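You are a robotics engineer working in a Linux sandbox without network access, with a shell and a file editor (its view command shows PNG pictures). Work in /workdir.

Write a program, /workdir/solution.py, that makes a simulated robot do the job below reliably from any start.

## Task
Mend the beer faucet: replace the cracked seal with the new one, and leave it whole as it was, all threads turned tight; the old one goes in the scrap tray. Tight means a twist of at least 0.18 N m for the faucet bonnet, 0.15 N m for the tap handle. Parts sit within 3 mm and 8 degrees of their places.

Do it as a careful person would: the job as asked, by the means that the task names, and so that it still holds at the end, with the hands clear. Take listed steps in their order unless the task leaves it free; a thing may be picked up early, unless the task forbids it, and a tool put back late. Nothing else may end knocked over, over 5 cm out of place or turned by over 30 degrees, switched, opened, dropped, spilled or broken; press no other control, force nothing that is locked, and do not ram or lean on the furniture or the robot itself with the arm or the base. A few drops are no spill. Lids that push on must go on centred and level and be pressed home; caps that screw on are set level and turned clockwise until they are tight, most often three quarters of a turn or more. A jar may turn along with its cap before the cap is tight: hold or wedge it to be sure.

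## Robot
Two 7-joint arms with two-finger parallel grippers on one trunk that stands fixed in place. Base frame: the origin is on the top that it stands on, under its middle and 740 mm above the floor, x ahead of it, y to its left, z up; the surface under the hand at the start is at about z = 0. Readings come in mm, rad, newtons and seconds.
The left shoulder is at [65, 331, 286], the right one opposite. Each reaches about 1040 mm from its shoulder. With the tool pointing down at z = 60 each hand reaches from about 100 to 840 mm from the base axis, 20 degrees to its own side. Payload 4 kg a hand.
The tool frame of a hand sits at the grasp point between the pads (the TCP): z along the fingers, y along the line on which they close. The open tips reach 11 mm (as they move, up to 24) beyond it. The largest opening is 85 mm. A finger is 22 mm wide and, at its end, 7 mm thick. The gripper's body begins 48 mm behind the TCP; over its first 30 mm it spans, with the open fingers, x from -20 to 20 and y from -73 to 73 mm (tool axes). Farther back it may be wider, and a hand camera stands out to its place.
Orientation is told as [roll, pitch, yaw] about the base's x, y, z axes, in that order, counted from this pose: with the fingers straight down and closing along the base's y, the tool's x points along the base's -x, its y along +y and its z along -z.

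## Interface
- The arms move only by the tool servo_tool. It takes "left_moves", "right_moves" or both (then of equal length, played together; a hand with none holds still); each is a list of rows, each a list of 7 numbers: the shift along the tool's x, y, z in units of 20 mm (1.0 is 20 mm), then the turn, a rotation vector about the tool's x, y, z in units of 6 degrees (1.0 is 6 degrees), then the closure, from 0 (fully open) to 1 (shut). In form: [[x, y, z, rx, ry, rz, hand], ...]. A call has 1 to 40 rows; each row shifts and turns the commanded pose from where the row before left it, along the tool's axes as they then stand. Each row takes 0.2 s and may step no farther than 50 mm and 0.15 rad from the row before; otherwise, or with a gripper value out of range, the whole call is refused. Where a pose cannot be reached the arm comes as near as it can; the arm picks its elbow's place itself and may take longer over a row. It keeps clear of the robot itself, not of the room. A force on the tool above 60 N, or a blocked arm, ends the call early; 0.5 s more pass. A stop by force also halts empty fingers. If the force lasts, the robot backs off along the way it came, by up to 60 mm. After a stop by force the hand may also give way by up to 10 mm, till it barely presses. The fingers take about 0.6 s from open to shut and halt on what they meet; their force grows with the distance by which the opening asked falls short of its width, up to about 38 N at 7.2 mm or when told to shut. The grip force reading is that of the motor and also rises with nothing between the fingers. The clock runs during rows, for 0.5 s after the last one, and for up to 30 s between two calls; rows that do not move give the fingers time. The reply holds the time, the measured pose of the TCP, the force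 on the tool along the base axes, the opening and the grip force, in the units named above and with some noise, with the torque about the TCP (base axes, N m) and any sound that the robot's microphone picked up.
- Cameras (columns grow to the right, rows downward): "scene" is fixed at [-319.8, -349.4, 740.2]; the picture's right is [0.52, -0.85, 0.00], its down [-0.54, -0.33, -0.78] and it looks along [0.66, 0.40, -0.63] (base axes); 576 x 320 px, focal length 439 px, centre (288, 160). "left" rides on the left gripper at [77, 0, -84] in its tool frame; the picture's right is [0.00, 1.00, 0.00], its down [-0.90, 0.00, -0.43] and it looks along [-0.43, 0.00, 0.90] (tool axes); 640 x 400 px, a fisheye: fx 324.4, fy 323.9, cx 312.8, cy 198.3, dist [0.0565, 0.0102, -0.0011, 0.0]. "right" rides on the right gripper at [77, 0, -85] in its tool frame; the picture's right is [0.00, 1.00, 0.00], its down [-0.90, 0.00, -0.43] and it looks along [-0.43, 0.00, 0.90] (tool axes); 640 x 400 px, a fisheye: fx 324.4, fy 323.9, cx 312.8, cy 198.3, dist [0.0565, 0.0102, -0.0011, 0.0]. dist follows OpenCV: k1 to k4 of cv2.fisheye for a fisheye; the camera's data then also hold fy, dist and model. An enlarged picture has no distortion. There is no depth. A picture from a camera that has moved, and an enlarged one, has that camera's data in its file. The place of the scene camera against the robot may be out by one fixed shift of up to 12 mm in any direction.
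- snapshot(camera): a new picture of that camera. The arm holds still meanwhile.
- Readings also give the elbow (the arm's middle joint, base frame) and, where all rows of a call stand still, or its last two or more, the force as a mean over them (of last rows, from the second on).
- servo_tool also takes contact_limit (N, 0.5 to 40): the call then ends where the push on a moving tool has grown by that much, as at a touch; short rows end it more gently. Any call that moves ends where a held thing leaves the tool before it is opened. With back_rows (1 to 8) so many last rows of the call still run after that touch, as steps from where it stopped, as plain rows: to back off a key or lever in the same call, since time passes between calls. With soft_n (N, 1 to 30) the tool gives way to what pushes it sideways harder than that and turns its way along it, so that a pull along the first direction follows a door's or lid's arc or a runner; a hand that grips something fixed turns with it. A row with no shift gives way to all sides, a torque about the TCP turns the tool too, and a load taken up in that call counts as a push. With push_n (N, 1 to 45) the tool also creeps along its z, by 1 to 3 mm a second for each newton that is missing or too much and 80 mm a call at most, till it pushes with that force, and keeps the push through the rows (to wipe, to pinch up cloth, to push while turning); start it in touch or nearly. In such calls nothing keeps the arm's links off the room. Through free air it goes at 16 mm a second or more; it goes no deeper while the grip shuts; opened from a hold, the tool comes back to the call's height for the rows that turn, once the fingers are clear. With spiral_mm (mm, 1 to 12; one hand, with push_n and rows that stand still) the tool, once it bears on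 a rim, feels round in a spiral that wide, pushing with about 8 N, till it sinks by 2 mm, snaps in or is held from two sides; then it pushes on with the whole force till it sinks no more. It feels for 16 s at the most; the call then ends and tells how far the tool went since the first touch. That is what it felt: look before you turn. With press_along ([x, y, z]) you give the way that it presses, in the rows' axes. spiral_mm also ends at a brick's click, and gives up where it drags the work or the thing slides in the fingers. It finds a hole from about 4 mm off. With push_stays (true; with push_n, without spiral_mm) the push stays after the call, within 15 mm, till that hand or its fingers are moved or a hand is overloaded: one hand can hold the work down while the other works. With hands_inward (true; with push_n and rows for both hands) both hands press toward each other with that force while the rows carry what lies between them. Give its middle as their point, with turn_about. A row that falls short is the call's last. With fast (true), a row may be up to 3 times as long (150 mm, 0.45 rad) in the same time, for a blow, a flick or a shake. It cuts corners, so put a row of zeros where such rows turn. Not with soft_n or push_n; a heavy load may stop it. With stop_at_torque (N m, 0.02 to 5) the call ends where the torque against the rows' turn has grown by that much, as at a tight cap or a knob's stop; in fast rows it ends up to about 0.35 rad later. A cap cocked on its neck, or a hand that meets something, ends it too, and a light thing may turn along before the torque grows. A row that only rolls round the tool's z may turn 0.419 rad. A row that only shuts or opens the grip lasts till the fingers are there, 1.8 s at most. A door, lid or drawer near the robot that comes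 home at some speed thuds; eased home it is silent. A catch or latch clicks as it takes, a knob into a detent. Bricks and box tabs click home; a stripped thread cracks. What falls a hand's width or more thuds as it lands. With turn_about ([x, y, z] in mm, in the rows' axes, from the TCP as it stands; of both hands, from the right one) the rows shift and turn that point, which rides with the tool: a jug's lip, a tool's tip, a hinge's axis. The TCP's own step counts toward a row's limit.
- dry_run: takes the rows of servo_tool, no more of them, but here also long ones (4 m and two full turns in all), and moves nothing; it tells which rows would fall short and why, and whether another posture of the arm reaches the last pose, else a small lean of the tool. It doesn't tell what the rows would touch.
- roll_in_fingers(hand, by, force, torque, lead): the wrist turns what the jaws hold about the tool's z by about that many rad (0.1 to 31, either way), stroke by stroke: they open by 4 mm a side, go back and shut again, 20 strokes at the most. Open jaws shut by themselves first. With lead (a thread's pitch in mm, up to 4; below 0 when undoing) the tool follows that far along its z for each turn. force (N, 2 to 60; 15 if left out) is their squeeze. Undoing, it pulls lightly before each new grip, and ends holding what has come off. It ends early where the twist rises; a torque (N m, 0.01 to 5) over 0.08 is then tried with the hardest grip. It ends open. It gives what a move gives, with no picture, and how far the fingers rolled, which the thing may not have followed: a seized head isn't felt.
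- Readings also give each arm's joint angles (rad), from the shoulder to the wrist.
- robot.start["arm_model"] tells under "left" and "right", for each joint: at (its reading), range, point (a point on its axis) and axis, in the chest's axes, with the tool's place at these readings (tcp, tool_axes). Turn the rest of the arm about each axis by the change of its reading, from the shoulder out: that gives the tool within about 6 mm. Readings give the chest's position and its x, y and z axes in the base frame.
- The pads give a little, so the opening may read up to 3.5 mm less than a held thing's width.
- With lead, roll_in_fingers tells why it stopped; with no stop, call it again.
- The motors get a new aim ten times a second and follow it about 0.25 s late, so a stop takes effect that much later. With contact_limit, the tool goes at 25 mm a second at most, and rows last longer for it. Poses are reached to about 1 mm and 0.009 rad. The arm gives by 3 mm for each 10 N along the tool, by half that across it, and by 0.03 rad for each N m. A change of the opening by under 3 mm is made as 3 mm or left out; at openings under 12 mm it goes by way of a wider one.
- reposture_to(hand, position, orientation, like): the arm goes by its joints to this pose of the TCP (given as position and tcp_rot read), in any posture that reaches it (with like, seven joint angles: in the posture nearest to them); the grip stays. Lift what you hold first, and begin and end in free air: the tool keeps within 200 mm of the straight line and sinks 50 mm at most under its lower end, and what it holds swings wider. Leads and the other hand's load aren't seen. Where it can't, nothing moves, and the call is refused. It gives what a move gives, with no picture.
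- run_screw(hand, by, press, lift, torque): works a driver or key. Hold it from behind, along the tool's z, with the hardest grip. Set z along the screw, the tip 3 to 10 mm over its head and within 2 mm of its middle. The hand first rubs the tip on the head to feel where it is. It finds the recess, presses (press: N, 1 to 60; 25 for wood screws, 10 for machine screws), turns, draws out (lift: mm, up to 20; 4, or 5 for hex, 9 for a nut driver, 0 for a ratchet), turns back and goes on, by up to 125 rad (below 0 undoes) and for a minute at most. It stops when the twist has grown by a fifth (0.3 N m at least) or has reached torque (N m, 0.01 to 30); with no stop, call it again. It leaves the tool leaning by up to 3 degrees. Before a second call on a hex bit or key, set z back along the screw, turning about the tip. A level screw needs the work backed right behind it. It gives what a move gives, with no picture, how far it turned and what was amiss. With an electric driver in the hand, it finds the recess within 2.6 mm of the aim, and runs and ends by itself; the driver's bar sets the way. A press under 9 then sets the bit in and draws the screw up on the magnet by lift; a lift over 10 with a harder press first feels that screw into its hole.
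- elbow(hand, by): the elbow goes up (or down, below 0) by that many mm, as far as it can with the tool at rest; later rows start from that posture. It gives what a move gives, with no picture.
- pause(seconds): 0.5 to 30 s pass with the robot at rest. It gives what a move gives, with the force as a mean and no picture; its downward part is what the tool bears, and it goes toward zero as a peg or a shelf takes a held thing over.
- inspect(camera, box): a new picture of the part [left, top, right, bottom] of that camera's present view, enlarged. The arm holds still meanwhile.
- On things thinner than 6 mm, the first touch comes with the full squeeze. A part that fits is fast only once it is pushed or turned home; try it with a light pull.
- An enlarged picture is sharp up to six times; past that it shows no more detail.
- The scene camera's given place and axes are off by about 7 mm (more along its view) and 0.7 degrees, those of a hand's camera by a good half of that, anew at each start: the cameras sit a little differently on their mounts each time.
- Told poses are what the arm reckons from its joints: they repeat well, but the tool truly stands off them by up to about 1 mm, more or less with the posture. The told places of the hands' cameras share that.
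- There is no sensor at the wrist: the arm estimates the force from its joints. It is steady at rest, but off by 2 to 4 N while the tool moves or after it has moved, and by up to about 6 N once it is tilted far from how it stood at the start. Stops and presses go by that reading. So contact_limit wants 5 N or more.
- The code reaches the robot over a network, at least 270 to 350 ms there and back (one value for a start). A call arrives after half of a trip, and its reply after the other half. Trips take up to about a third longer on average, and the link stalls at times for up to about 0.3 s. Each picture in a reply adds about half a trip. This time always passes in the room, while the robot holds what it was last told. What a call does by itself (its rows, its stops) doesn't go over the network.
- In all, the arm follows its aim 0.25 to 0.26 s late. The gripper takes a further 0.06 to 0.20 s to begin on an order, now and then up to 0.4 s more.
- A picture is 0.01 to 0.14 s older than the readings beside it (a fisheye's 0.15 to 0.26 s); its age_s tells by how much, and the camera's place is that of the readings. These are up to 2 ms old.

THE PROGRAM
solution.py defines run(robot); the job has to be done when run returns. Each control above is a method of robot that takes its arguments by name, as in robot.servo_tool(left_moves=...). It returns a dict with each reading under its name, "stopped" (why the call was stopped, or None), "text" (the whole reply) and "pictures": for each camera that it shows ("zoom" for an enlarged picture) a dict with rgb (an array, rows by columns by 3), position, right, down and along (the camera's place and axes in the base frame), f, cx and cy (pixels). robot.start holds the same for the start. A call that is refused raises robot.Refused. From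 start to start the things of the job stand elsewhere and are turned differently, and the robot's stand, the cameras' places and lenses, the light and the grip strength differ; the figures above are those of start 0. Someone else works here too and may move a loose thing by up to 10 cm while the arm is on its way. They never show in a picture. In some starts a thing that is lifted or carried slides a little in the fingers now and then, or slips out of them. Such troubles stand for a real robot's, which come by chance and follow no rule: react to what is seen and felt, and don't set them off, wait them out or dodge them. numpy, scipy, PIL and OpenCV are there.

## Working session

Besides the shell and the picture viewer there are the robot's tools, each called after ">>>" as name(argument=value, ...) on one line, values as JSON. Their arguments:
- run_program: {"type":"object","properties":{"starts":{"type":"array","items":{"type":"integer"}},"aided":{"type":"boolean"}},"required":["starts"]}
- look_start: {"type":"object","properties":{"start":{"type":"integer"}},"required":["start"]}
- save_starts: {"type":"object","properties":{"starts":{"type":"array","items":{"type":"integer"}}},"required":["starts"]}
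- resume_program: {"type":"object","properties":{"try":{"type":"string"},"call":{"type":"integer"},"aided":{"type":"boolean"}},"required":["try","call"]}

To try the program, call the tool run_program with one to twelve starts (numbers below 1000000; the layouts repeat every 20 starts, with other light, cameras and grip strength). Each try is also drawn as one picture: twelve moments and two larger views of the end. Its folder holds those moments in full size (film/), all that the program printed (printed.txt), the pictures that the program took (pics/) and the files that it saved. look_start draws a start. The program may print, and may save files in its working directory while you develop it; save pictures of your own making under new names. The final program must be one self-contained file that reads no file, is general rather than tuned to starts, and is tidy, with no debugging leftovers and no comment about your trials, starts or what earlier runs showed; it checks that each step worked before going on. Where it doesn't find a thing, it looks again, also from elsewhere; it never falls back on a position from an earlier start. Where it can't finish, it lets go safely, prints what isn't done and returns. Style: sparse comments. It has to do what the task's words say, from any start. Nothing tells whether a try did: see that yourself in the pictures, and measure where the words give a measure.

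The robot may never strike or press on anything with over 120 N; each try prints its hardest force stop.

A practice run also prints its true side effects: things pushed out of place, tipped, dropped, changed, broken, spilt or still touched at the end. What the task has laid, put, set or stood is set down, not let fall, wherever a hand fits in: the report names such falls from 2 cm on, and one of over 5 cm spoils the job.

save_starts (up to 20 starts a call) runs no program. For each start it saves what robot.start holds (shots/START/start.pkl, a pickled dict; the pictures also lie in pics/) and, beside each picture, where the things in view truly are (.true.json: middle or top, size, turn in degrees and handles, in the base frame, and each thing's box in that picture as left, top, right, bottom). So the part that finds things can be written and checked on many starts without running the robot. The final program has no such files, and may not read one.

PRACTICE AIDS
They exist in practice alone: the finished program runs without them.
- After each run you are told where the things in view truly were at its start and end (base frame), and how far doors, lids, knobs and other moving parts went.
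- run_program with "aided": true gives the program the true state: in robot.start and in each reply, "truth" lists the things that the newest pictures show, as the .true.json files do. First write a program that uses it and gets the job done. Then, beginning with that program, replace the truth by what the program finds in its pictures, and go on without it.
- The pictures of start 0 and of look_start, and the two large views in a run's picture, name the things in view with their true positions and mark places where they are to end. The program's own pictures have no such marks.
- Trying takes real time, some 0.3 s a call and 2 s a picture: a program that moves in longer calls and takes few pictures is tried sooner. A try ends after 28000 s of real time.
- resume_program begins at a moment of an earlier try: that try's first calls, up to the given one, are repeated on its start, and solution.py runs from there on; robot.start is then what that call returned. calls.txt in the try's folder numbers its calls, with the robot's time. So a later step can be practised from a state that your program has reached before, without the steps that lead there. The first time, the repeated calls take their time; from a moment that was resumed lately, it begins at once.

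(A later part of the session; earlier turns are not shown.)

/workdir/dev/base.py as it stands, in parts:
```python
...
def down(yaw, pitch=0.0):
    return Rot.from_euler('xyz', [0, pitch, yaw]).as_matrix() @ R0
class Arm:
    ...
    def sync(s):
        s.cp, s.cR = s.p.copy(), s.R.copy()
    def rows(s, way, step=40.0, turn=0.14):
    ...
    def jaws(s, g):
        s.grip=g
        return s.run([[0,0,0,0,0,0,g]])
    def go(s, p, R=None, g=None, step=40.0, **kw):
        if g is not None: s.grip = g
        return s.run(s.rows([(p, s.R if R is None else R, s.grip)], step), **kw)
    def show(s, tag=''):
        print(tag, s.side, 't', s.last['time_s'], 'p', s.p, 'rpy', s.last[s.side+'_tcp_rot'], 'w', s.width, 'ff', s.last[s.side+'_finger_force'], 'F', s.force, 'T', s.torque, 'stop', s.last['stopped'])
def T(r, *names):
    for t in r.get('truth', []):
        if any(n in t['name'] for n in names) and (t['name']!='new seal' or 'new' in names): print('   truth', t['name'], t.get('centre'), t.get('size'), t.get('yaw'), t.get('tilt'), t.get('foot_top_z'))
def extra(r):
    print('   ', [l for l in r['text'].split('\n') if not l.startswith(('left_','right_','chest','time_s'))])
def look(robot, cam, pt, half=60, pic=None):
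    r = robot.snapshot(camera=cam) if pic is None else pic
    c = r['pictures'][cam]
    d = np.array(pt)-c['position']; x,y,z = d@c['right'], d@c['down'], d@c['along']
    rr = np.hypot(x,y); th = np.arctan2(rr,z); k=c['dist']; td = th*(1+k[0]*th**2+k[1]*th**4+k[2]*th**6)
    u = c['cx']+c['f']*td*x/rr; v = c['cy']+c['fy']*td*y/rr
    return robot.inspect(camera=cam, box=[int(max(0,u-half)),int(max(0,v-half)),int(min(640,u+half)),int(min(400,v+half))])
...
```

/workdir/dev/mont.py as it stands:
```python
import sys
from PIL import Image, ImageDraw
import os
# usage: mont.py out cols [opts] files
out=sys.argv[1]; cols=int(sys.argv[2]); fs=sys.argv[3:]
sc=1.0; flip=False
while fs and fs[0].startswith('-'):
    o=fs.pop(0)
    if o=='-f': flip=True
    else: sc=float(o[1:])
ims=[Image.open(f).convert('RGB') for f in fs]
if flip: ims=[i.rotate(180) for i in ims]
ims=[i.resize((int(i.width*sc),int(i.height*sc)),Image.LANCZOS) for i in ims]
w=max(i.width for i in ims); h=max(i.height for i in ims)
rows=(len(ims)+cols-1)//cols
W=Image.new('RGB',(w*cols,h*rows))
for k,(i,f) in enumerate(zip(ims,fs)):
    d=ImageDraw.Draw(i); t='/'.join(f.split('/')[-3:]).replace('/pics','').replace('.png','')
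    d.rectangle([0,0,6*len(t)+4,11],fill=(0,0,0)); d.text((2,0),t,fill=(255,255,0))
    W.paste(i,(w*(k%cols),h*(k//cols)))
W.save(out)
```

>>> resume_program(try="005_start0", call=74, aided=true)

```text
start 0: the program ran to its end; ended at 205 s after 50 calls; force stops 0; side effects: none; picture: runs/006_start0/film.png
truly, at the start (base frame, mm): new seal middle [149.0, -122.0, 5.0], turned 135.0 degrees; brass ferrule middle [223.0, 40.0, 96.0], turned -90.0 degrees; faucet bonnet middle [223.0, 40.0, 77.0], turned -90.0 degrees; tap handle middle [223.0, 40.0, 136.0], turned -90.0 degrees; scrap top [294.0, 171.0, 4.0], turned -88.0 degrees; peg block middle [270.0, -150.0, 12.0], turned -90.0 degrees; faucet leaflet middle [518.0, 111.0, 133.0], turned -99.0 degrees; scrap tray middle [294.0, 171.0, 11.0], turned -88.0 degrees; long brown tile middle [328.0, 355.0, 6.0], turned -90.0 degrees; short white tile middle [195.0, 325.0, 6.0], turned 0.0 degrees; short black tile middle [270.0, 370.0, 6.0], turned -90.0 degrees; small teal tile middle [190.0, 384.0, 6.0], turned -90.0 degrees
truly, at the end (base frame, mm): new seal middle [149.0, -122.0, 5.0], turned 135.0 degrees; friction ring middle [223.0, 40.0, 82.0], turned -90.0 degrees; brass ferrule middle [331.0, -150.0, 18.0], turned 144.0 degrees; faucet bonnet middle [210.0, -149.0, 25.0], turned 143.0 degrees; tap handle middle [272.0, -149.0, 46.0], turned 90.0 degrees; cracked seal middle [223.0, 40.0, 74.0], turned -90.0 degrees; scrap top [294.0, 171.0, 4.0], turned -88.0 degrees; scrap tray middle [294.0, 171.0, 11.0], turned -88.0 degrees; short white tile middle [195.0, 325.0, 6.0], turned 0.0 degrees; peg block middle [271.0, -150.0, 12.0], turned -90.0 degrees; short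 black tile middle [270.0, 370.0, 6.0], turned -90.0 degrees; long brown tile middle [328.0, 355.0, 6.0], turned -90.0 degrees; small teal tile middle [190.0, 384.0, 6.0], turned -90.0 degrees; faucet leaflet middle [518.0, 111.0, 133.0], turned -99.0 degrees; large cream tile middle [205.0, 455.0, 6.0], turned 0.0 degrees; square black tile middle [305.0, 455.0, 6.0], turned -90.0 degrees
4] rpy [0.0, -0.002, -0.012] w 29.2 ff 37.3 F [-0.8 -1.8 -1.1] T [ 0.07 -0.1   0.08] stop None
   truth faucet bonnet [223.0, 40.0, 81.0] [30.0, 30.0, 26.0] 143.0 0 [68.0, 94.0]
lift right t 188.9 p [222.8  40.3 154.2] rpy [0.002, -0.002, -0.012] w 29.2 ff 38.3 F [-0.9 -1.  -3. ] T [ 0.2  -0.26 -0.01] stop None
    ["right joints allow a turn about the tool's z of: [5.76, -2.269]"]
   truth faucet bonnet [223.0, 41.0, 137.0] [30.0, 30.0, 26.0] 143.0 0 [124.0, 150.0]
   truth friction ring [223.0, 40.0, 82.0] [18.0, 18.0, 8.0] -90.0 0 [78.0, 86.0]
   truth brass ferrule [331.0, -150.0, 18.0] [21.0, 21.0, 12.0] 144.0 0 [12.0, 24.0]
   truth faucet bonnet [222.0, 40.0, 137.0] [30.0, 30.0, 26.0] 143.0 0 [124.0, 150.0]
   truth tap handle [272.0, -149.0, 46.0] [27.0, 27.0, 68.0] 90.0 0 [12.0, 80.0]
   truth cracked seal [223.0, 40.0, 74.0] [18.0, 18.0, 9.0] -90.0 0 [69.0, 78.0]
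down right t 197.5 p [ 210.  -149.3   42.1] rpy [0.0, -0.007, -0.021] w 29.2 ff 37.7 F [-0.7 -1.7 -1.6] T [ 0.11 -0.18  0.34] stop stopped in row 8 (right hand): the force on the tool changed by as much as was asked; the commanded pose now lies on the row's line, as far along as the tool got
    ["right joints allow a turn about the tool's z of: [5.411, -2.269]", "stopped in row 8 (right hand): the force on the tool changed by as much as was asked; the commanded pose now lies on the row's line, as far along as the tool got"]
   truth faucet bonnet [210.0, -149.0, 25.0] [30.0, 30.0, 26.0] 143.0 0 [12.0, 38.0]
   truth faucet bonnet [210.0, -149.0, 25.0] [30.0, 30.0, 26.0] 143.0 0 [12.0, 38.0]
   truth faucet bonnet [210.0, -149.0, 25.0] [30.0, 30.0, 26.0] 143.0 0 [12.0, 38.0]
   truth friction ring [223.0, 40.0, 82.0] [18.0, 18.0, 8.0] -90.0 0 [78.0, 86.0]
   truth brass ferrule [331.0, -150.0, 18.0] [21.0, 21.0, 12.0] 144.0 0 [12.0, 24.0]
   truth faucet bonnet [210.0, -149.0, 25.0] [30.0, 30.0, 26.0] 143.0 0 [12.0, 38.0]
   truth tap handle [272.0, -149.0, 46.0] [27.0, 27.0, 68.0] 90.0 0 [12.0, 80.0]
   truth cracked seal [223.0, 40.0, 74.0] [18.0, 18.0, 9.0] -90.0 0 [69.0, 78.0]
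   truth friction ring [223.0, 40.0, 82.0] [18.0, 18.0, 8.0] -90.0 0 [78.0, 86.0]
   truth brass ferrule [331.0, -150.0, 18.0] [21.0, 21.0, 12.0] 144.0 0 [12.0, 24.0]
   truth faucet bonnet [210.0, -149.0, 25.0] [30.0, 30.0, 26.0] 143.0 0 [12.0, 38.0]
   truth tap handle [272.0, -149.0, 46.0] [27.0, 27.0, 68.0] 90.0 0 [12.0, 80.0]
   truth cracked seal [223.0, 40.0, 74.0] [18.0, 18.0, 9.0] -90.0 0 [69.0, 78.0]
```

```bash
cd /workdir; D=$(ls -d runs/* | tail -1); echo $D; cat $D/printed.txt | cut -c1-200 | head -40; P=$D/pics; ls $P/*.png; python3 dev/mont.py /tmp/a.png 4 -f -0.6 $P/*zoom.png; python3 dev/mont.py /tmp/b.png 2 -f $P/*right.png
```

```text
runs/006_start0
 right t 148.2 p [ 271.1 -150.2   98.7] rpy [-0.002, -0.002, -0.002] w 26.4 ff 38.3 F [ 0.   0.3 -2.2] T [-0.01  0.01  0.21] stop None
down right t 151.8 p [ 271.2 -149.6   75.5] rpy [-0.003, -0.002, 0.0] w 26.4 ff 37.5 F [-0.8  0.1  2. ] T [0.   0.21 0.05] stop stopped in row 6 (right hand): the force on the tool changed by as much 
    ["right joints allow a turn about the tool's z of: [6.283, -1.92]", "stopped in row 6 (right hand): the force on the tool changed by as much as was asked; the commanded pose now lies on the row's 
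   truth tap handle [271.0, -149.0, 46.0] [27.0, 27.0, 68.0] 90.0 0 [12.0, 80.0]
   truth tap handle [272.0, -149.0, 46.0] [27.0, 27.0, 68.0] 90.0 0 [12.0, 80.0]
   truth tap handle [272.0, -149.0, 46.0] [27.0, 27.0, 68.0] 90.0 0 [12.0, 80.0]
grip ferrule right t 162.3 p [223.7  39.5 119. ] rpy [0.002, -0.014, -0.007] w 20.8 ff 37.4 F [-0.9 -1.4  0.2] T [ 0.25 -0.01  0.32] stop None
   truth brass ferrule [223.0, 40.0, 100.0] [21.0, 21.0, 12.0] 143.0 0 [94.0, 106.0]
lift right t 166.5 p [223.3  39.4 174.1] rpy [0.002, -0.014, -0.007] w 20.8 ff 38.0 F [-1.   0.  -2.4] T [ 0.1  -0.14 -0.05] stop None
    ["right joints allow a turn about the tool's z of: [5.76, -2.269]"]
   truth brass ferrule [223.0, 40.0, 155.0] [21.0, 21.0, 12.0] 143.0 0 [149.0, 161.0]
   truth brass ferrule [223.0, 40.0, 155.0] [21.0, 21.0, 12.0] 144.0 0 [149.0, 161.0]
   truth faucet bonnet [223.0, 40.0, 81.0] [30.0, 30.0, 26.0] 144.0 0 [68.0, 94.0]
   truth tap handle [272.0, -149.0, 46.0] [27.0, 27.0, 68.0] 90.0 0 [12.0, 80.0]
down right t 175.0 p [ 330.9 -150.3   36.7] rpy [0.003, -0.019, -0.008] w 20.8 ff 37.9 F [-1.7 -0.5  1.5] T [-0.01 -0.26  0.19] stop stopped in row 8 (right hand): the force on the tool changed by as 
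    ["right joints allow a turn about the tool's z of: [6.283, -1.745]", "stopped in row 8 (right hand): the force on the tool changed by as much as was asked; the commanded pose now lies on the row's
   truth brass ferrule [331.0, -150.0, 18.0] [21.0, 21.0, 12.0] 144.0 0 [12.0, 24.0]
   truth brass ferrule [331.0, -150.0, 18.0] [21.0, 21.0, 12.0] 144.0 0 [12.0, 24.0]
   truth brass ferrule [331.0, -150.0, 18.0] [21.0, 21.0, 12.0] 144.0 0 [12.0, 24.0]
grip bonnet right t 184.6 p [223.6  39.9  98.4] rpy [0.0, -0.002, -0.012] w 29.2 ff 37.3 F [-0.8 -1.8 -1.1] T [ 0.07 -0.1   0.08] stop None
   truth faucet bonnet [223.0, 40.0, 81.0] [30.0, 30.0, 26.0] 143.0 0 [68.0, 94.0]
lift right t 188.9 p [222.8  40.3 154.2] rpy [0.002, -0.002, -0.012] w 29.2 ff 38.3 F [-0.9 -1.  -3. ] T [ 0.2  -0.26 -0.01] stop None
    ["right joints allow a turn about the tool's z of: [5.76, -2.269]"]
   truth faucet bonnet [223.0, 41.0, 137.0] [30.0, 30.0, 26.0] 143.0 0 [124.0, 150.0]
   truth friction ring [223.0, 40.0, 82.0] [18.0, 18.0, 8.0] -90.0 0 [78.0, 86.0]
   truth brass ferrule [331.0, -150.0, 18.0] [21.0, 21.0, 12.0] 144.0 0 [12.0, 24.0]
   truth faucet bonnet [222.0, 40.0, 137.0] [30.0, 30.0, 26.0] 143.0 0 [124.0, 150.0]
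   truth tap handle [272.0, -149.0, 46.0] [27.0, 27.0, 68.0] 90.0 0 [12.0, 80.0]
   truth cracked seal [223.0, 40.0, 74.0] [18.0, 18.0, 9.0] -90.0 0 [69.0, 78.0]
down right t 197.5 p [ 210.  -149.3   42.1] rpy [0.0, -0.007, -0.021] w 29.2 ff 37.7 F [-0.7 -1.7 -1.6] T [ 0.11 -0.18  0.34] stop stopped in row 8 (right hand): the force on the tool changed by as mu
    ["right joints allow a turn about the tool's z of: [5.411, -2.269]", "stopped in row 8 (right hand): the force on the tool changed by as much as was asked; the commanded pose now lies on the row's
   truth faucet bonnet [210.0, -149.0, 25.0] [30.0, 30.0, 26.0] 143.0 0 [12.0, 38.0]
   truth faucet bonnet [210.0, -149.0, 25.0] [30.0, 30.0, 26.0] 143.0 0 [12.0, 38.0]
   truth faucet bonnet [210.0, -149.0, 25.0] [30.0, 30.0, 26.0] 143.0 0 [12.0, 38.0]
   truth friction ring [223.0, 40.0, 82.0] [18.0, 18.0, 8.0] -90.0 0 [78.0, 86.0]
   truth brass ferrule [331.0, -150.0, 18.0] [21.0, 21.0, 12.0] 144.0 0 [12.0, 24.0]
   truth faucet bonnet [210.0, -149.0, 25.0] [30.0, 30.0, 26.0] 143.0 0 [12.0, 38.0]
   truth tap handle [272.0, -149.0, 46.0] [27.0, 27.0, 68.0] 90.0 0 [12.0, 80.0]
   truth cracked seal [223.0, 40.0, 74.0] [18.0, 18.0, 9.0] -90.0 0 [69.0, 78.0]
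   truth friction ring [223.0, 40.0, 82.0] [18.0, 18.0, 8.0] -90.0 0 [78.0, 86.0]
runs/006_start0/pics/096_zoom.png
runs/006_start0/pics/097_right.png
runs/006_start0/pics/100_right.png
runs/006_start0/pics/101_left.png
runs/006_start0/pics/102_zoom.png
runs/006_start0/pics/105_left.png
runs/006_start0/pics/106_zoom.png
runs/006_start0/pics/113_right.png
runs/006_start0/pics/115_left.png
runs/006_start0/pics/116_zoom.png
runs/006_start0/pics/118_right.png
runs/006_start0/pics/119_left.png
runs/006_start0/pics/120_zoom.png
runs/006_start0/pics/132_right.png
runs/006_start0/pics/134_left.png
runs/006_start0/pics/135_zoom.png
runs/006_start0/pics/138_right.png
runs/006_start0/pics/139_left.png
runs/006_start0/pics/140_zoom.png
runs/006_start0/pics/149_right.png
runs/006_start0/pics/150_zoom.png
runs/006_start0/pics/151_left.png
runs/006_start0/pics/152_zoom.png
```

View /tmp/a.png

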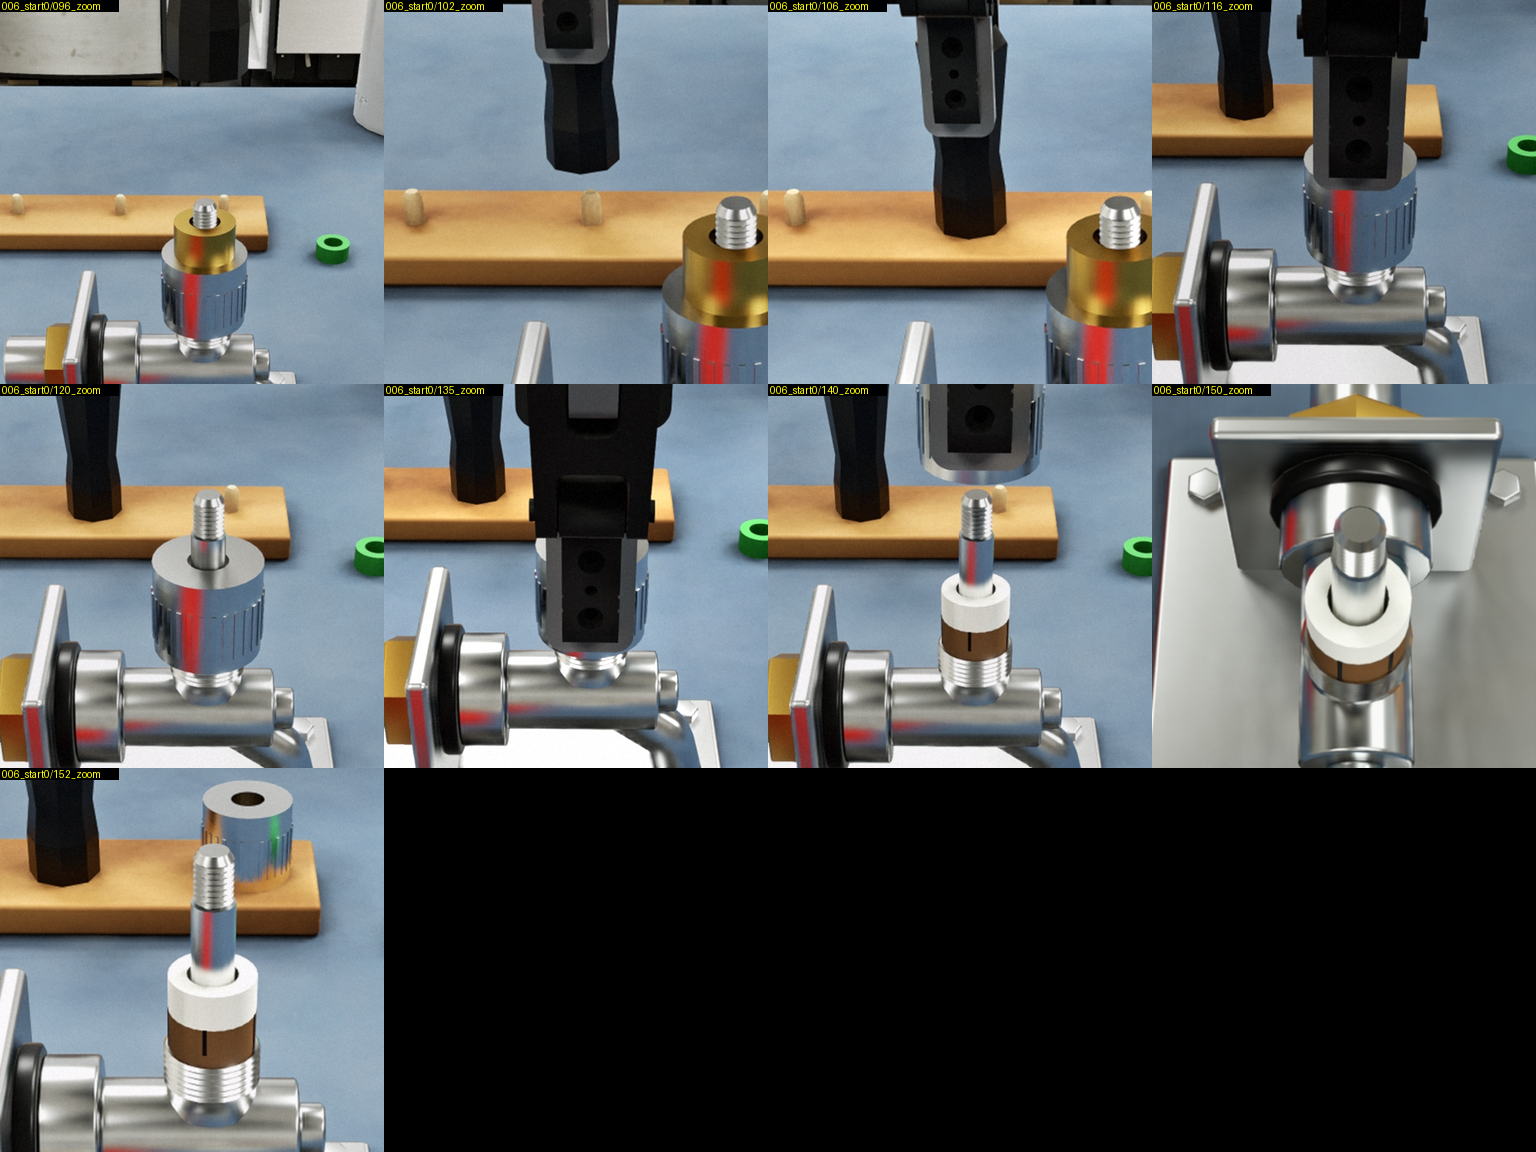

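```bash
cd /workdir; P=runs/006_start0/pics; python3 dev/mont.py /tmp/b.png 3 -f -0.9 $P/097_right.png $P/100_right.png $P/113_right.png $P/118_right.png $P/132_right.png $P/138_right.png
```

```text
(no output)
```

View /tmp/b.png

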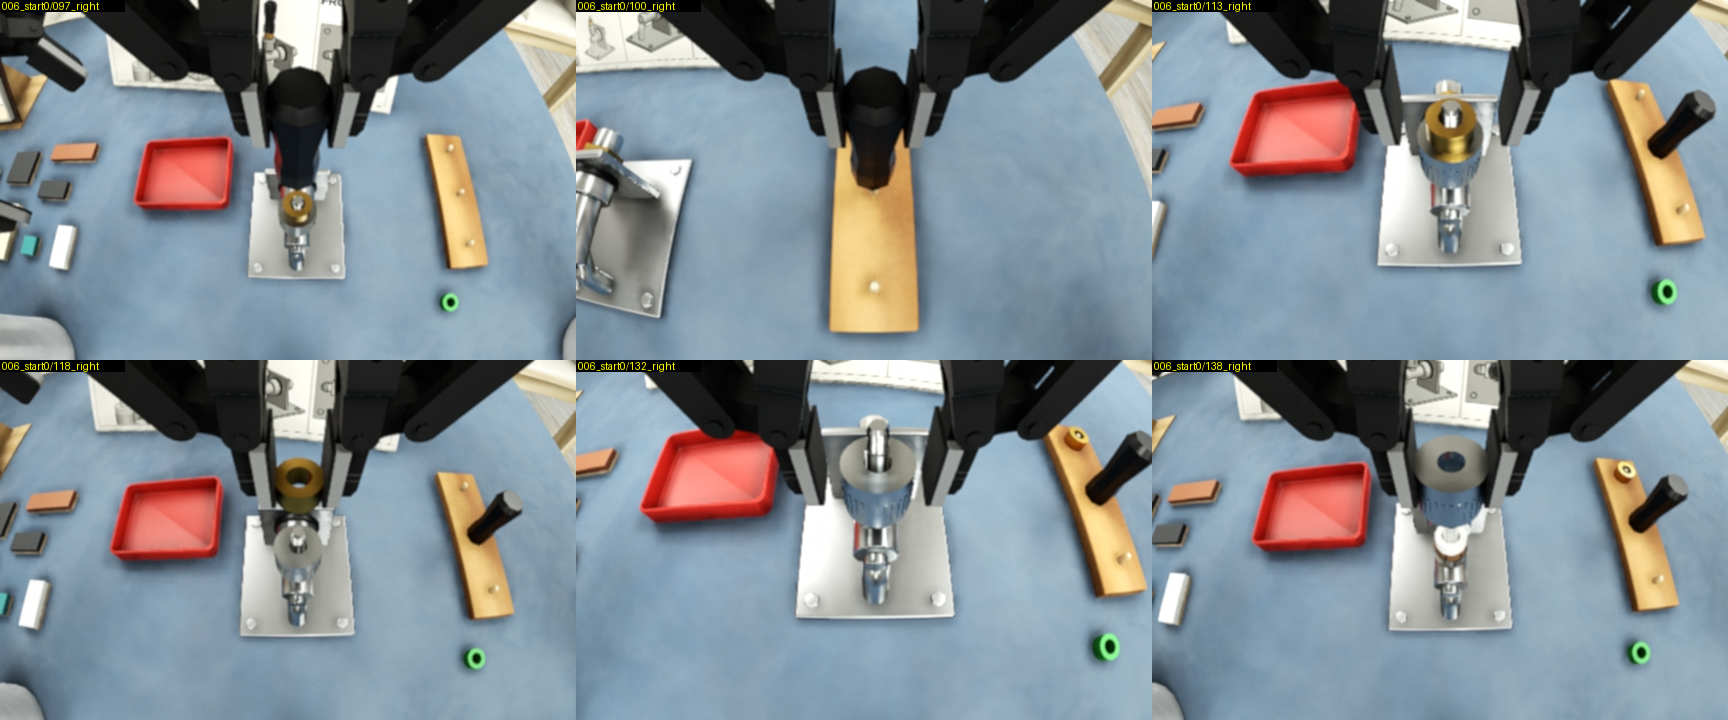

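```bash
cd /workdir; tail -3 runs/006_start0/calls.txt; cat >> dev/base.py <<'EOF'
def where(r,name):
    return np.array([t['centre'] for t in r['truth'] if t['name']==name][0])
EOF
sed -i "s/s.last\['stopped'\])/(s.last['stopped'] or '')[:60])/; s/if not l.startswith(('left_','right_','chest','time_s'))/if not l.startswith(('left_','right_','chest','time_s','right joints','left joints','stopped in'))/" dev/base.py
cat dev/base.py > solution.py; cat >> solution.py <<'EOF'
Z=[0,0,0,0,0,0]
def run(robot):
    A = Arm(robot, 'right'); L = Arm(robot,'left'); A.grip=0.0
    def lift(z,name,to,foot):
        A.go([223,40,180],down(0),g=0.55); A.go([223,40,z+23]); A.run([Z+[.55]])
        r=A.jaws(1.0); A.show('grip '+name); T(r,name)
        look(robot,'left',[223,40,90],45)
        r=A.go([223,40,z+23+3],step=1.5); A.show('lift'); extra(r); T(r,'ring','seal')
        r=A.go([223,40,z+23+55],step=5,contact_limit=25); A.show('lift'); extra(r); T(r,'ring','seal')
        robot.snapshot(camera='right')
        A.go([223,40,185]); A.go([*to,185]); A.go([*to,23+foot+20])
        r=A.go([*to,23+foot-5],step=5,contact_limit=6); A.show('down'); extra(r); T(r,name)
        r=A.jaws(0.55); T(r,name)
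        r=A.go([*to,185]); T(r,name)
    lift(80,'ring',(330,-60),2)
    lift(71,'cracked',(294,171),6)
    def pick(xy,z,name):
        A.go([*xy,185],down(0),g=0.55); A.go([*xy,z+23+20]); A.go([*xy,z+23],step=10); A.run([Z+[.55]])
        r=A.jaws(1.0); A.show('grip '+name); T(r,name,'new')
        r=A.go([*xy,185]); A.show('up');  T(r,name)
    def put(z,name,lim=15,op=True):
        A.go([223,40,185]); r=A.go([223,40,145]); A.show('over'); T(r,name,'new')
        look(robot,'left',[223,40,110],35)
        look(robot,'right',[223,40,115],45)
        r=A.go([223,40,z+23-3],step=4,contact_limit=lim); A.show('down'); extra(r); T(r,name,'new')
        look(robot,'left',[223,40,90],45)
        if op:
            r=A.jaws(0.55); A.show('open'); T(r,name,'new')
            r=A.go([223,40,185]); T(r,name,'new')
    pick((149,-122),2,'new seal'); put(71,'new seal')
    pick((330,-60),2,'ring'); put(80,'ring')
    pick((210,-149),12+8,'bonnet'); put(68+8,'bonnet',8,False)
EOF
```

```text
122 204.1 s inspect
123 204.6 s snapshot
124 205.1 s inspect
```

>>> resume_program(try="006_start0", call=124, aided=true)

```text
start 0: the program ran to its end; ended at 311 s after 79 calls; force stops 2, the hardest at 71 N; side effects: none; picture: runs/007_start0/film.png
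truly, at the start (base frame, mm): new seal middle [149.0, -122.0, 5.0], turned 135.0 degrees; brass ferrule middle [223.0, 40.0, 96.0], turned -90.0 degrees; faucet bonnet middle [223.0, 40.0, 77.0], turned -90.0 degrees; tap handle middle [223.0, 40.0, 136.0], turned -90.0 degrees; scrap top [294.0, 171.0, 4.0], turned -88.0 degrees; peg block middle [270.0, -150.0, 12.0], turned -90.0 degrees; faucet leaflet middle [518.0, 111.0, 133.0], turned -99.0 degrees; scrap tray middle [294.0, 171.0, 11.0], turned -88.0 degrees; long brown tile middle [328.0, 355.0, 6.0], turned -90.0 degrees; short white tile middle [195.0, 325.0, 6.0], turned 0.0 degrees; short black tile middle [270.0, 370.0, 6.0], turned -90.0 degrees; small teal tile middle [190.0, 384.0, 6.0], turned -90.0 degrees
truly, at the end (base frame, mm): new seal middle [149.0, -122.0, 5.0], turned 135.0 degrees; friction ring middle [330.0, -59.0, 4.0], turned -90.0 degrees; brass ferrule middle [330.0, -144.0, 18.0], turned 142.0 degrees; faucet bonnet middle [208.0, -132.0, 25.0], turned 141.0 degrees; tap handle middle [271.0, -143.0, 46.0], turned 88.0 degrees; cracked seal middle [299.0, 170.0, 9.0], turned -90.0 degrees; scrap top [294.0, 171.0, 4.0], turned -88.0 degrees; scrap tray middle [294.0, 171.0, 11.0], turned -88.0 degrees; peg block middle [270.0, -142.0, 12.0], turned -92.0 degrees; faucet leaflet middle [518.0, 111.0, 133.0], turned -99.0 degrees; short white tile middle [195.0, 325.0, 6.0], turned 0.0 degrees; long brown tile middle [328.0, 355.0, 6.0], turned -90.0 degrees; short black tile middle [270.0, 370.0, 6.0], turned -90.0 degrees; small teal tile middle [190.0, 384.0, 6.0], turned -90.0 degrees; large cream tile middle [205.0, 455.0, 6.0], turned 0.0 degrees; square black tile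 middle [305.0, 455.0, 6.0], turned -90.0 degrees
9.0] 135.0 0 [0.0, 9.0]
   truth friction ring [330.0, -59.0, 4.0] [18.0, 18.0, 8.0] -90.0 0 [0.0, 8.0]
up right t 280.0 p [342.3 -38.2 197.5] rpy [0.063, -0.017, 0.017] w 0.0 ff 30.7 F [ 0.7 -3.  -0.5] T [ 0.61  0.17 -0.02] stop 
   truth friction ring [330.0, -59.0, 4.0] [18.0, 18.0, 8.0] -90.0 0 [0.0, 8.0]
over right t 282.8 p [235.   61.3 158.4] rpy [0.087, -0.025, 0.018] w 0.0 ff 30.4 F [ 0.  -2.6 -0.9] T [0.43 0.18 0.47] stop 
   truth new seal [149.0, -122.0, 5.0] [18.0, 18.0, 9.0] 135.0 0 [0.0, 9.0]
   truth friction ring [330.0, -59.0, 4.0] [18.0, 18.0, 8.0] -90.0 0 [0.0, 8.0]
down right t 288.0 p [235.1  62.2 113.8] rpy [0.099, -0.028, 0.019] w 0.0 ff 30.6 F [-1.  -1.6 -1.5] T [ 0.14 -0.12  0.2 ] stop 
    ['stops so far: 4, the hardest at 71 N']
   truth new seal [149.0, -122.0, 5.0] [18.0, 18.0, 9.0] 135.0 0 [0.0, 9.0]
   truth friction ring [330.0, -59.0, 4.0] [18.0, 18.0, 8.0] -90.0 0 [0.0, 8.0]
open right t 290.4 p [237.3  64.5 115.1] rpy [0.107, -0.033, 0.024] w 37.6 ff 0.1 F [ 2.8  3.  -0.5] T [ 0.21 -0.18  0.32] stop 
   truth new seal [149.0, -122.0, 5.0] [18.0, 18.0, 9.0] 135.0 0 [0.0, 9.0]
   truth friction ring [330.0, -59.0, 4.0] [18.0, 18.0, 8.0] -90.0 0 [0.0, 8.0]
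   truth new seal [149.0, -122.0, 5.0] [18.0, 18.0, 9.0] 135.0 0 [0.0, 9.0]
   truth friction ring [330.0, -59.0, 4.0] [18.0, 18.0, 8.0] -90.0 0 [0.0, 8.0]
grip bonnet right t 299.5 p [ 222.  -128.3   61.8] rpy [0.037, -0.01, 0.014] w 0.0 ff 29.0 F [ -1.8 -11.6  27.2] T [ 0.42  0.04 -0.06] stop 
   truth new seal [149.0, -122.0, 5.0] [18.0, 18.0, 9.0] 135.0 0 [0.0, 9.0]
   truth faucet bonnet [208.0, -133.0, 25.0] [30.0, 30.0, 26.0] 141.0 0 [12.0, 38.0]
up right t 301.1 p [ 222.6 -127.7  195.6] rpy [0.058, -0.014, 0.023] w 0.0 ff 28.9 F [-0.2 -2.5 -2.8] T [ 0.3  -0.07  0.19] stop 
   truth faucet bonnet [208.0, -132.0, 25.0] [30.0, 30.0, 26.0] 141.0 0 [12.0, 38.0]
over right t 304.2 p [234.4  61.7 158.6] rpy [0.086, -0.021, 0.032] w 0.0 ff 29.1 F [-0.8 -1.5 -0.6] T [0.35 0.05 0.09] stop 
   truth new seal [149.0, -122.0, 5.0] [18.0, 18.0, 9.0] 135.0 0 [0.0, 9.0]
   truth faucet bonnet [208.0, -132.0, 25.0] [30.0, 30.0, 26.0] 141.0 0 [12.0, 38.0]
down right t 309.6 p [234.2  62.1 109. ] rpy [0.103, -0.026, 0.035] w 0.0 ff 29.1 F [ 0.3 -1.7  0.1] T [0.21 0.11 0.38] stop 
    ['stops so far: 4, the hardest at 71 N']
   truth new seal [149.0, -122.0, 5.0] [18.0, 18.0, 9.0] 135.0 0 [0.0, 9.0]
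   truth faucet bonnet [208.0, -132.0, 25.0] [30.0, 30.0, 26.0] 141.0 0 [12.0, 38.0]
```

```bash
cd /workdir; D=$(ls -d runs/* | tail -1); echo $D; tail -1 $D/calls.txt; cat $D/printed.txt | grep -v '^ *\[\]' | cut -c1-190 | head -64; P=$D/pics; python3 dev/mont.py /tmp/a.png 4 -f -0.6 $(ls $P/*zoom.png | tail -n +2)
```

```text
runs/007_start0
203 310.4 s inspect
grip ring right t 211.0 p [222.5  40.4 103.2] rpy [0.003, 0.005, 0.0] w 18.4 ff 37.5 F [ 0.4 -1.9 -1. ] T [0.4  0.08 0.08] stop 
   truth friction ring [223.0, 41.0, 82.0] [18.0, 18.0, 8.0] -90.0 0 [78.0, 86.0]
lift right t 213.2 p [222.4  40.4 105.7] rpy [0.005, 0.005, 0.0] w 18.4 ff 37.7 F [ 0.7 -1.  -1.6] T [ 0.25  0.03 -0.1 ] stop 
   truth cracked seal [223.0, 40.0, 74.0] [18.0, 18.0, 9.0] -90.0 0 [69.0, 78.0]
lift right t 216.2 p [223.1  40.3 157.6] rpy [0.005, 0.005, 0.0] w 18.4 ff 37.8 F [-0.4 -0.4 -2. ] T [0.18 0.06 0.  ] stop 
   truth cracked seal [223.0, 40.0, 74.0] [18.0, 18.0, 9.0] -90.0 0 [69.0, 78.0]
down right t 223.1 p [329.2 -59.4  25.1] rpy [0.005, 0.007, 0.0] w 18.4 ff 37.8 F [-0.5 -0.1 -0.5] T [ 0.07 -0.1   0.43] stop stopped in row 6 (right hand): the force on the tool changed
   truth friction ring [330.0, -59.0, 4.0] [18.0, 18.0, 8.0] -90.0 0 [0.0, 8.0]
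   truth friction ring [330.0, -59.0, 4.0] [18.0, 18.0, 8.0] -90.0 0 [0.0, 8.0]
   truth friction ring [330.0, -59.0, 4.0] [18.0, 18.0, 8.0] -90.0 0 [0.0, 8.0]
grip cracked right t 231.5 p [223.7  39.4  94.5] rpy [0.005, 0.005, 0.0] w 18.4 ff 37.9 F [-0.5 -1.6  0.4] T [ 0.28 -0.09  0.18] stop 
   truth cracked seal [223.0, 40.0, 74.0] [18.0, 18.0, 9.0] -90.0 0 [69.0, 78.0]
lift right t 233.7 p [223.6  39.3  97.6] rpy [0.005, 0.005, 0.0] w 18.4 ff 38.2 F [-0.5 -1.9 -1.3] T [ 0.26 -0.11 -0.07] stop 
   truth friction ring [330.0, -59.0, 4.0] [18.0, 18.0, 8.0] -90.0 0 [0.0, 8.0]
   truth cracked seal [223.0, 40.0, 77.0] [18.0, 18.0, 9.0] -90.0 0 [73.0, 82.0]
lift right t 236.7 p [224.   38.7 149.1] rpy [0.004, 0.007, 0.0] w 18.4 ff 37.7 F [ 1.5 -1.6 -1.9] T [0.15 0.27 0.07] stop 
   truth friction ring [330.0, -59.0, 4.0] [18.0, 18.0, 8.0] -90.0 0 [0.0, 8.0]
   truth cracked seal [223.0, 39.0, 128.0] [18.0, 18.0, 9.0] -90.0 0 [124.0, 133.0]
down right t 243.4 p [299.8 167.7  88.6] rpy [0.08, 0.019, -0.004] w 18.4 ff 37.7 F [ 1.5 -1.8 -1.7] T [0.29 0.18 0.05] stop stopped in row 5 (right hand): the force on the tool changed
    ['stops so far: 1, the hardest at 60 N']
   truth cracked seal [299.0, 170.0, 68.0] [18.0, 18.0, 9.0] -90.0 4 [63.0, 73.0]
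   truth cracked seal [299.0, 170.0, 9.0] [18.0, 18.0, 9.0] -90.0 0 [4.0, 13.0]
   truth cracked seal [299.0, 170.0, 9.0] [18.0, 18.0, 9.0] -90.0 0 [4.0, 13.0]
grip new seal right t 257.1 p [161.7 -98.4  35.5] rpy [0.091, 0.004, -0.042] w 0.0 ff 30.8 F [ 0.3 -1.6 -0.5] T [0.27 0.05 0.13] stop 
   truth new seal [149.0, -122.0, 5.0] [18.0, 18.0, 9.0] 135.0 0 [0.0, 9.0]
up right t 258.9 p [ 161.1 -100.9  194.8] rpy [0.112, -0.002, -0.033] w 0.0 ff 30.9 F [ 0.7 -2.  -1.8] T [0.47 0.26 0.16] stop 
over right t 261.9 p [234.7  61.6 158.9] rpy [0.141, -0.009, -0.033] w 0.0 ff 30.3 F [-0.6 -0.3 -1.6] T [0.16 0.03 0.09] stop 
   truth new seal [149.0, -122.0, 5.0] [18.0, 18.0, 9.0] 135.0 0 [0.0, 9.0]
down right t 267.5 p [235.3  62.8 104.3] rpy [0.153, -0.01, -0.033] w 0.0 ff 30.5 F [-0.1 -1.5  0.8] T [0.24 0.06 0.35] stop 
    ['stops so far: 4, the hardest at 71 N']
   truth new seal [149.0, -122.0, 5.0] [18.0, 18.0, 9.0] 135.0 0 [0.0, 9.0]
open right t 269.9 p [236.1  69.  105.8] rpy [0.164, -0.01, -0.026] w 36.0 ff 0.1 F [ 3.3 10.6 -2.7] T [0.17 0.   0.06] stop 
   truth new seal [149.0, -122.0, 5.0] [18.0, 18.0, 9.0] 135.0 0 [0.0, 9.0]
   truth new seal [149.0, -122.0, 5.0] [18.0, 18.0, 9.0] 135.0 0 [0.0, 9.0]
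grip ring right t 278.2 p [342.7 -35.2  37.5] rpy [0.047, -0.009, 0.017] w 0.0 ff 30.6 F [-0.4 -1.9  1.5] T [ 0.37 -0.1   0.01] stop 
   truth new seal [149.0, -122.0, 5.0] [18.0, 18.0, 9.0] 135.0 0 [0.0, 9.0]
   truth friction ring [330.0, -59.0, 4.0] [18.0, 18.0, 8.0] -90.0 0 [0.0, 8.0]
up right t 280.0 p [342.3 -38.2 197.5] rpy [0.063, -0.017, 0.017] w 0.0 ff 30.7 F [ 0.7 -3.  -0.5] T [ 0.61  0.17 -0.02] stop 
   truth friction ring [330.0, -59.0, 4.0] [18.0, 18.0, 8.0] -90.0 0 [0.0, 8.0]
over right t 282.8 p [235.   61.3 158.4] rpy [0.087, -0.025, 0.018] w 0.0 ff 30.4 F [ 0.  -2.6 -0.9] T [0.43 0.18 0.47] stop 
   truth new seal [149.0, -122.0, 5.0] [18.0, 18.0, 9.0] 135.0 0 [0.0, 9.0]
   truth friction ring [330.0, -59.0, 4.0] [18.0, 18.0, 8.0] -90.0 0 [0.0, 8.0]
down right t 288.0 p [235.1  62.2 113.8] rpy [0.099, -0.028, 0.019] w 0.0 ff 30.6 F [-1.  -1.6 -1.5] T [ 0.14 -0.12  0.2 ] stop 
    ['stops so far: 4, the hardest at 71 N']
   truth new seal [149.0, -122.0, 5.0] [18.0, 18.0, 9.0] 135.0 0 [0.0, 9.0]
   truth friction ring [330.0, -59.0, 4.0] [18.0, 18.0, 8.0] -90.0 0 [0.0, 8.0]
open right t 290.4 p [237.3  64.5 115.1] rpy [0.107, -0.033, 0.024] w 37.6 ff 0.1 F [ 2.8  3.  -0.5] T [ 0.21 -0.18  0.32] stop 
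   truth new seal [149.0, -122.0, 5.0] [18.0, 18.0, 9.0] 135.0 0 [0.0, 9.0]
   truth friction ring [330.0, -59.0, 4.0] [18.0, 18.0, 8.0] -90.0 0 [0.0, 8.0]
   truth new seal [149.0, -122.0, 5.0] [18.0, 18.0, 9.0] 135.0 0 [0.0, 9.0]
   truth friction ring [330.0, -59.0, 4.0] [18.0, 18.0, 8.0] -90.0 0 [0.0, 8.0]
grip bonnet right t 299.5 p [ 222.  -128.3   61.8] rpy [0.037, -0.01, 0.014] w 0.0 ff 29.0 F [ -1.8 -11.6  27.2] T [ 0.42  0.04 -0.06] stop 
   truth new seal [149.0, -122.0, 5.0] [18.0, 18.0, 9.0] 135.0 0 [0.0, 9.0]
   truth faucet bonnet [208.0, -133.0, 25.0] [30.0, 30.0, 26.0] 141.0 0 [12.0, 38.0]
up right t 301.1 p [ 222.6 -127.7  195.6] rpy [0.058, -0.014, 0.023] w 0.0 ff 28.9 F [-0.2 -2.5 -2.8] T [ 0.3  -0.07  0.19] stop 
   truth faucet bonnet [208.0, -132.0, 25.0] [30.0, 30.0, 26.0] 141.0 0 [12.0, 38.0]
over right t 304.2 p [234.4  61.7 158.6] rpy [0.086, -0.021, 0.032] w 0.0 ff 29.1 F [-0.8 -1.5 -0.6] T [0.35 0.05 0.09] stop 
   truth new seal [149.0, -122.0, 5.0] [18.0, 18.0, 9.0] 135.0 0 [0.0, 9.0]
   truth faucet bonnet [208.0, -132.0, 25.0] [30.0, 30.0, 26.0] 141.0 0 [12.0, 38.0]
down right t 309.6 p [234.2  62.1 109. ] rpy [0.103, -0.026, 0.035] w 0.0 ff 29.1 F [ 0.3 -1.7  0.1] T [0.21 0.11 0.38] stop 
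    ['stops so far: 4, the hardest at 71 N']
   truth new seal [149.0, -122.0, 5.0] [18.0, 18.0, 9.0] 135.0 0 [0.0, 9.0]
   truth faucet bonnet [208.0, -132.0, 25.0] [30.0, 30.0, 26.0] 141.0 0 [12.0, 38.0]
```

View /tmp/a.png

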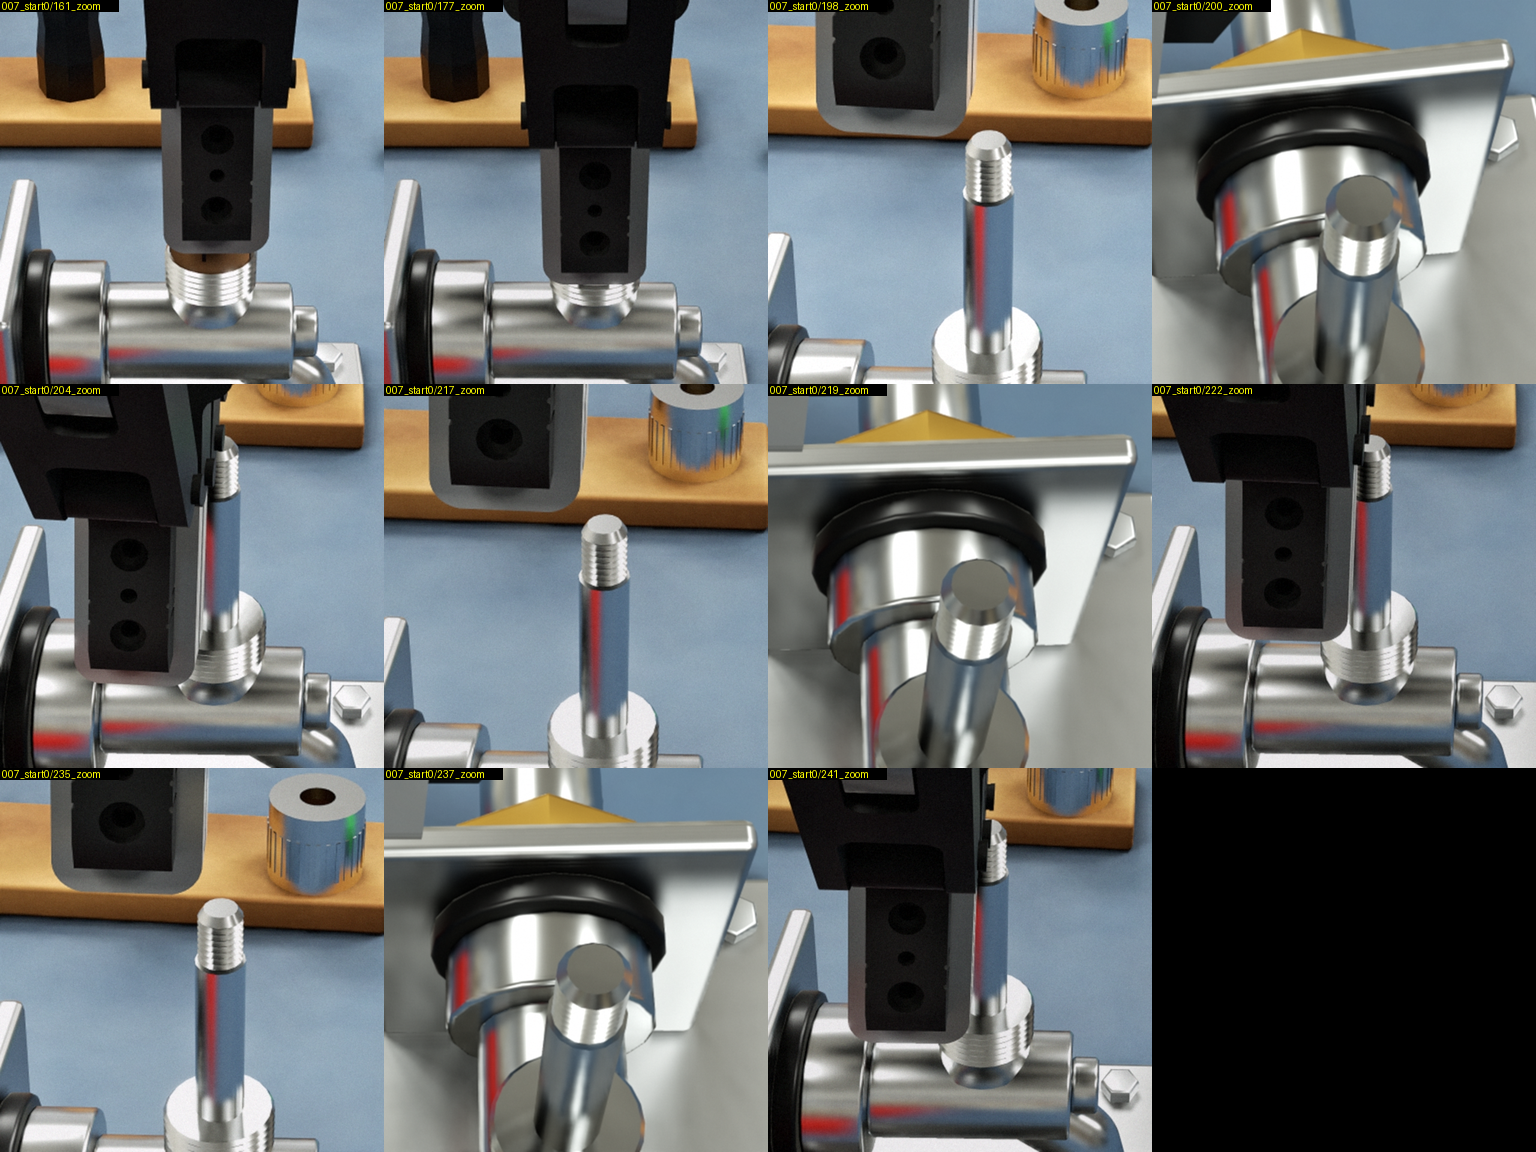

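```bash
cd /workdir; python3 - <<'EOF'
s=open('dev/base.py').read()
s=s.replace("""        return s.run(s.rows([(p, s.R if R is None else R, s.grip)], step), **kw)""","""        R = s.cR if R is None else R
        r = s.run(s.rows([(p, R, s.grip)], step), **kw)
        if not kw and not r['stopped'] and (np.linalg.norm(s.p-p)>2 or Rot.from_matrix(s.R.T@R).magnitude()>0.012):
            s.run([[0]*6+[s.grip]]); print('   resync', s.p-p, Rot.from_matrix(s.R.T@R).magnitude()); s.sync()
            r = s.run(s.rows([(p, R, s.grip)], step))
        return r""")
s=s.replace("print('   truth', t['name'], t.get('centre'), t.get('size'), t.get('yaw'), t.get('tilt'), t.get('foot_top_z'))","print('   truth', t['name'], t.get('centre'), t.get('yaw'), t.get('tilt'))")
open('dev/base.py','w').write(s)
t=open('solution.py').read()
t=t[t.index('Z=[0,0,0,0,0,0]'):]
t=t.replace("        A.go([223,40,185]); A.go([*to,185])","        if name=='cracked': L.go([223,330,300])\n        A.go([223,40,185]); A.go([*to,185])")
t=t.replace("    pick((149,-122),2,'new seal'); put","    pick((149,-122),2,'new seal'); L.go([223,185,200]); put")
open('solution.py','w').write(s+t)
EOF
```

```text
(no output)
```

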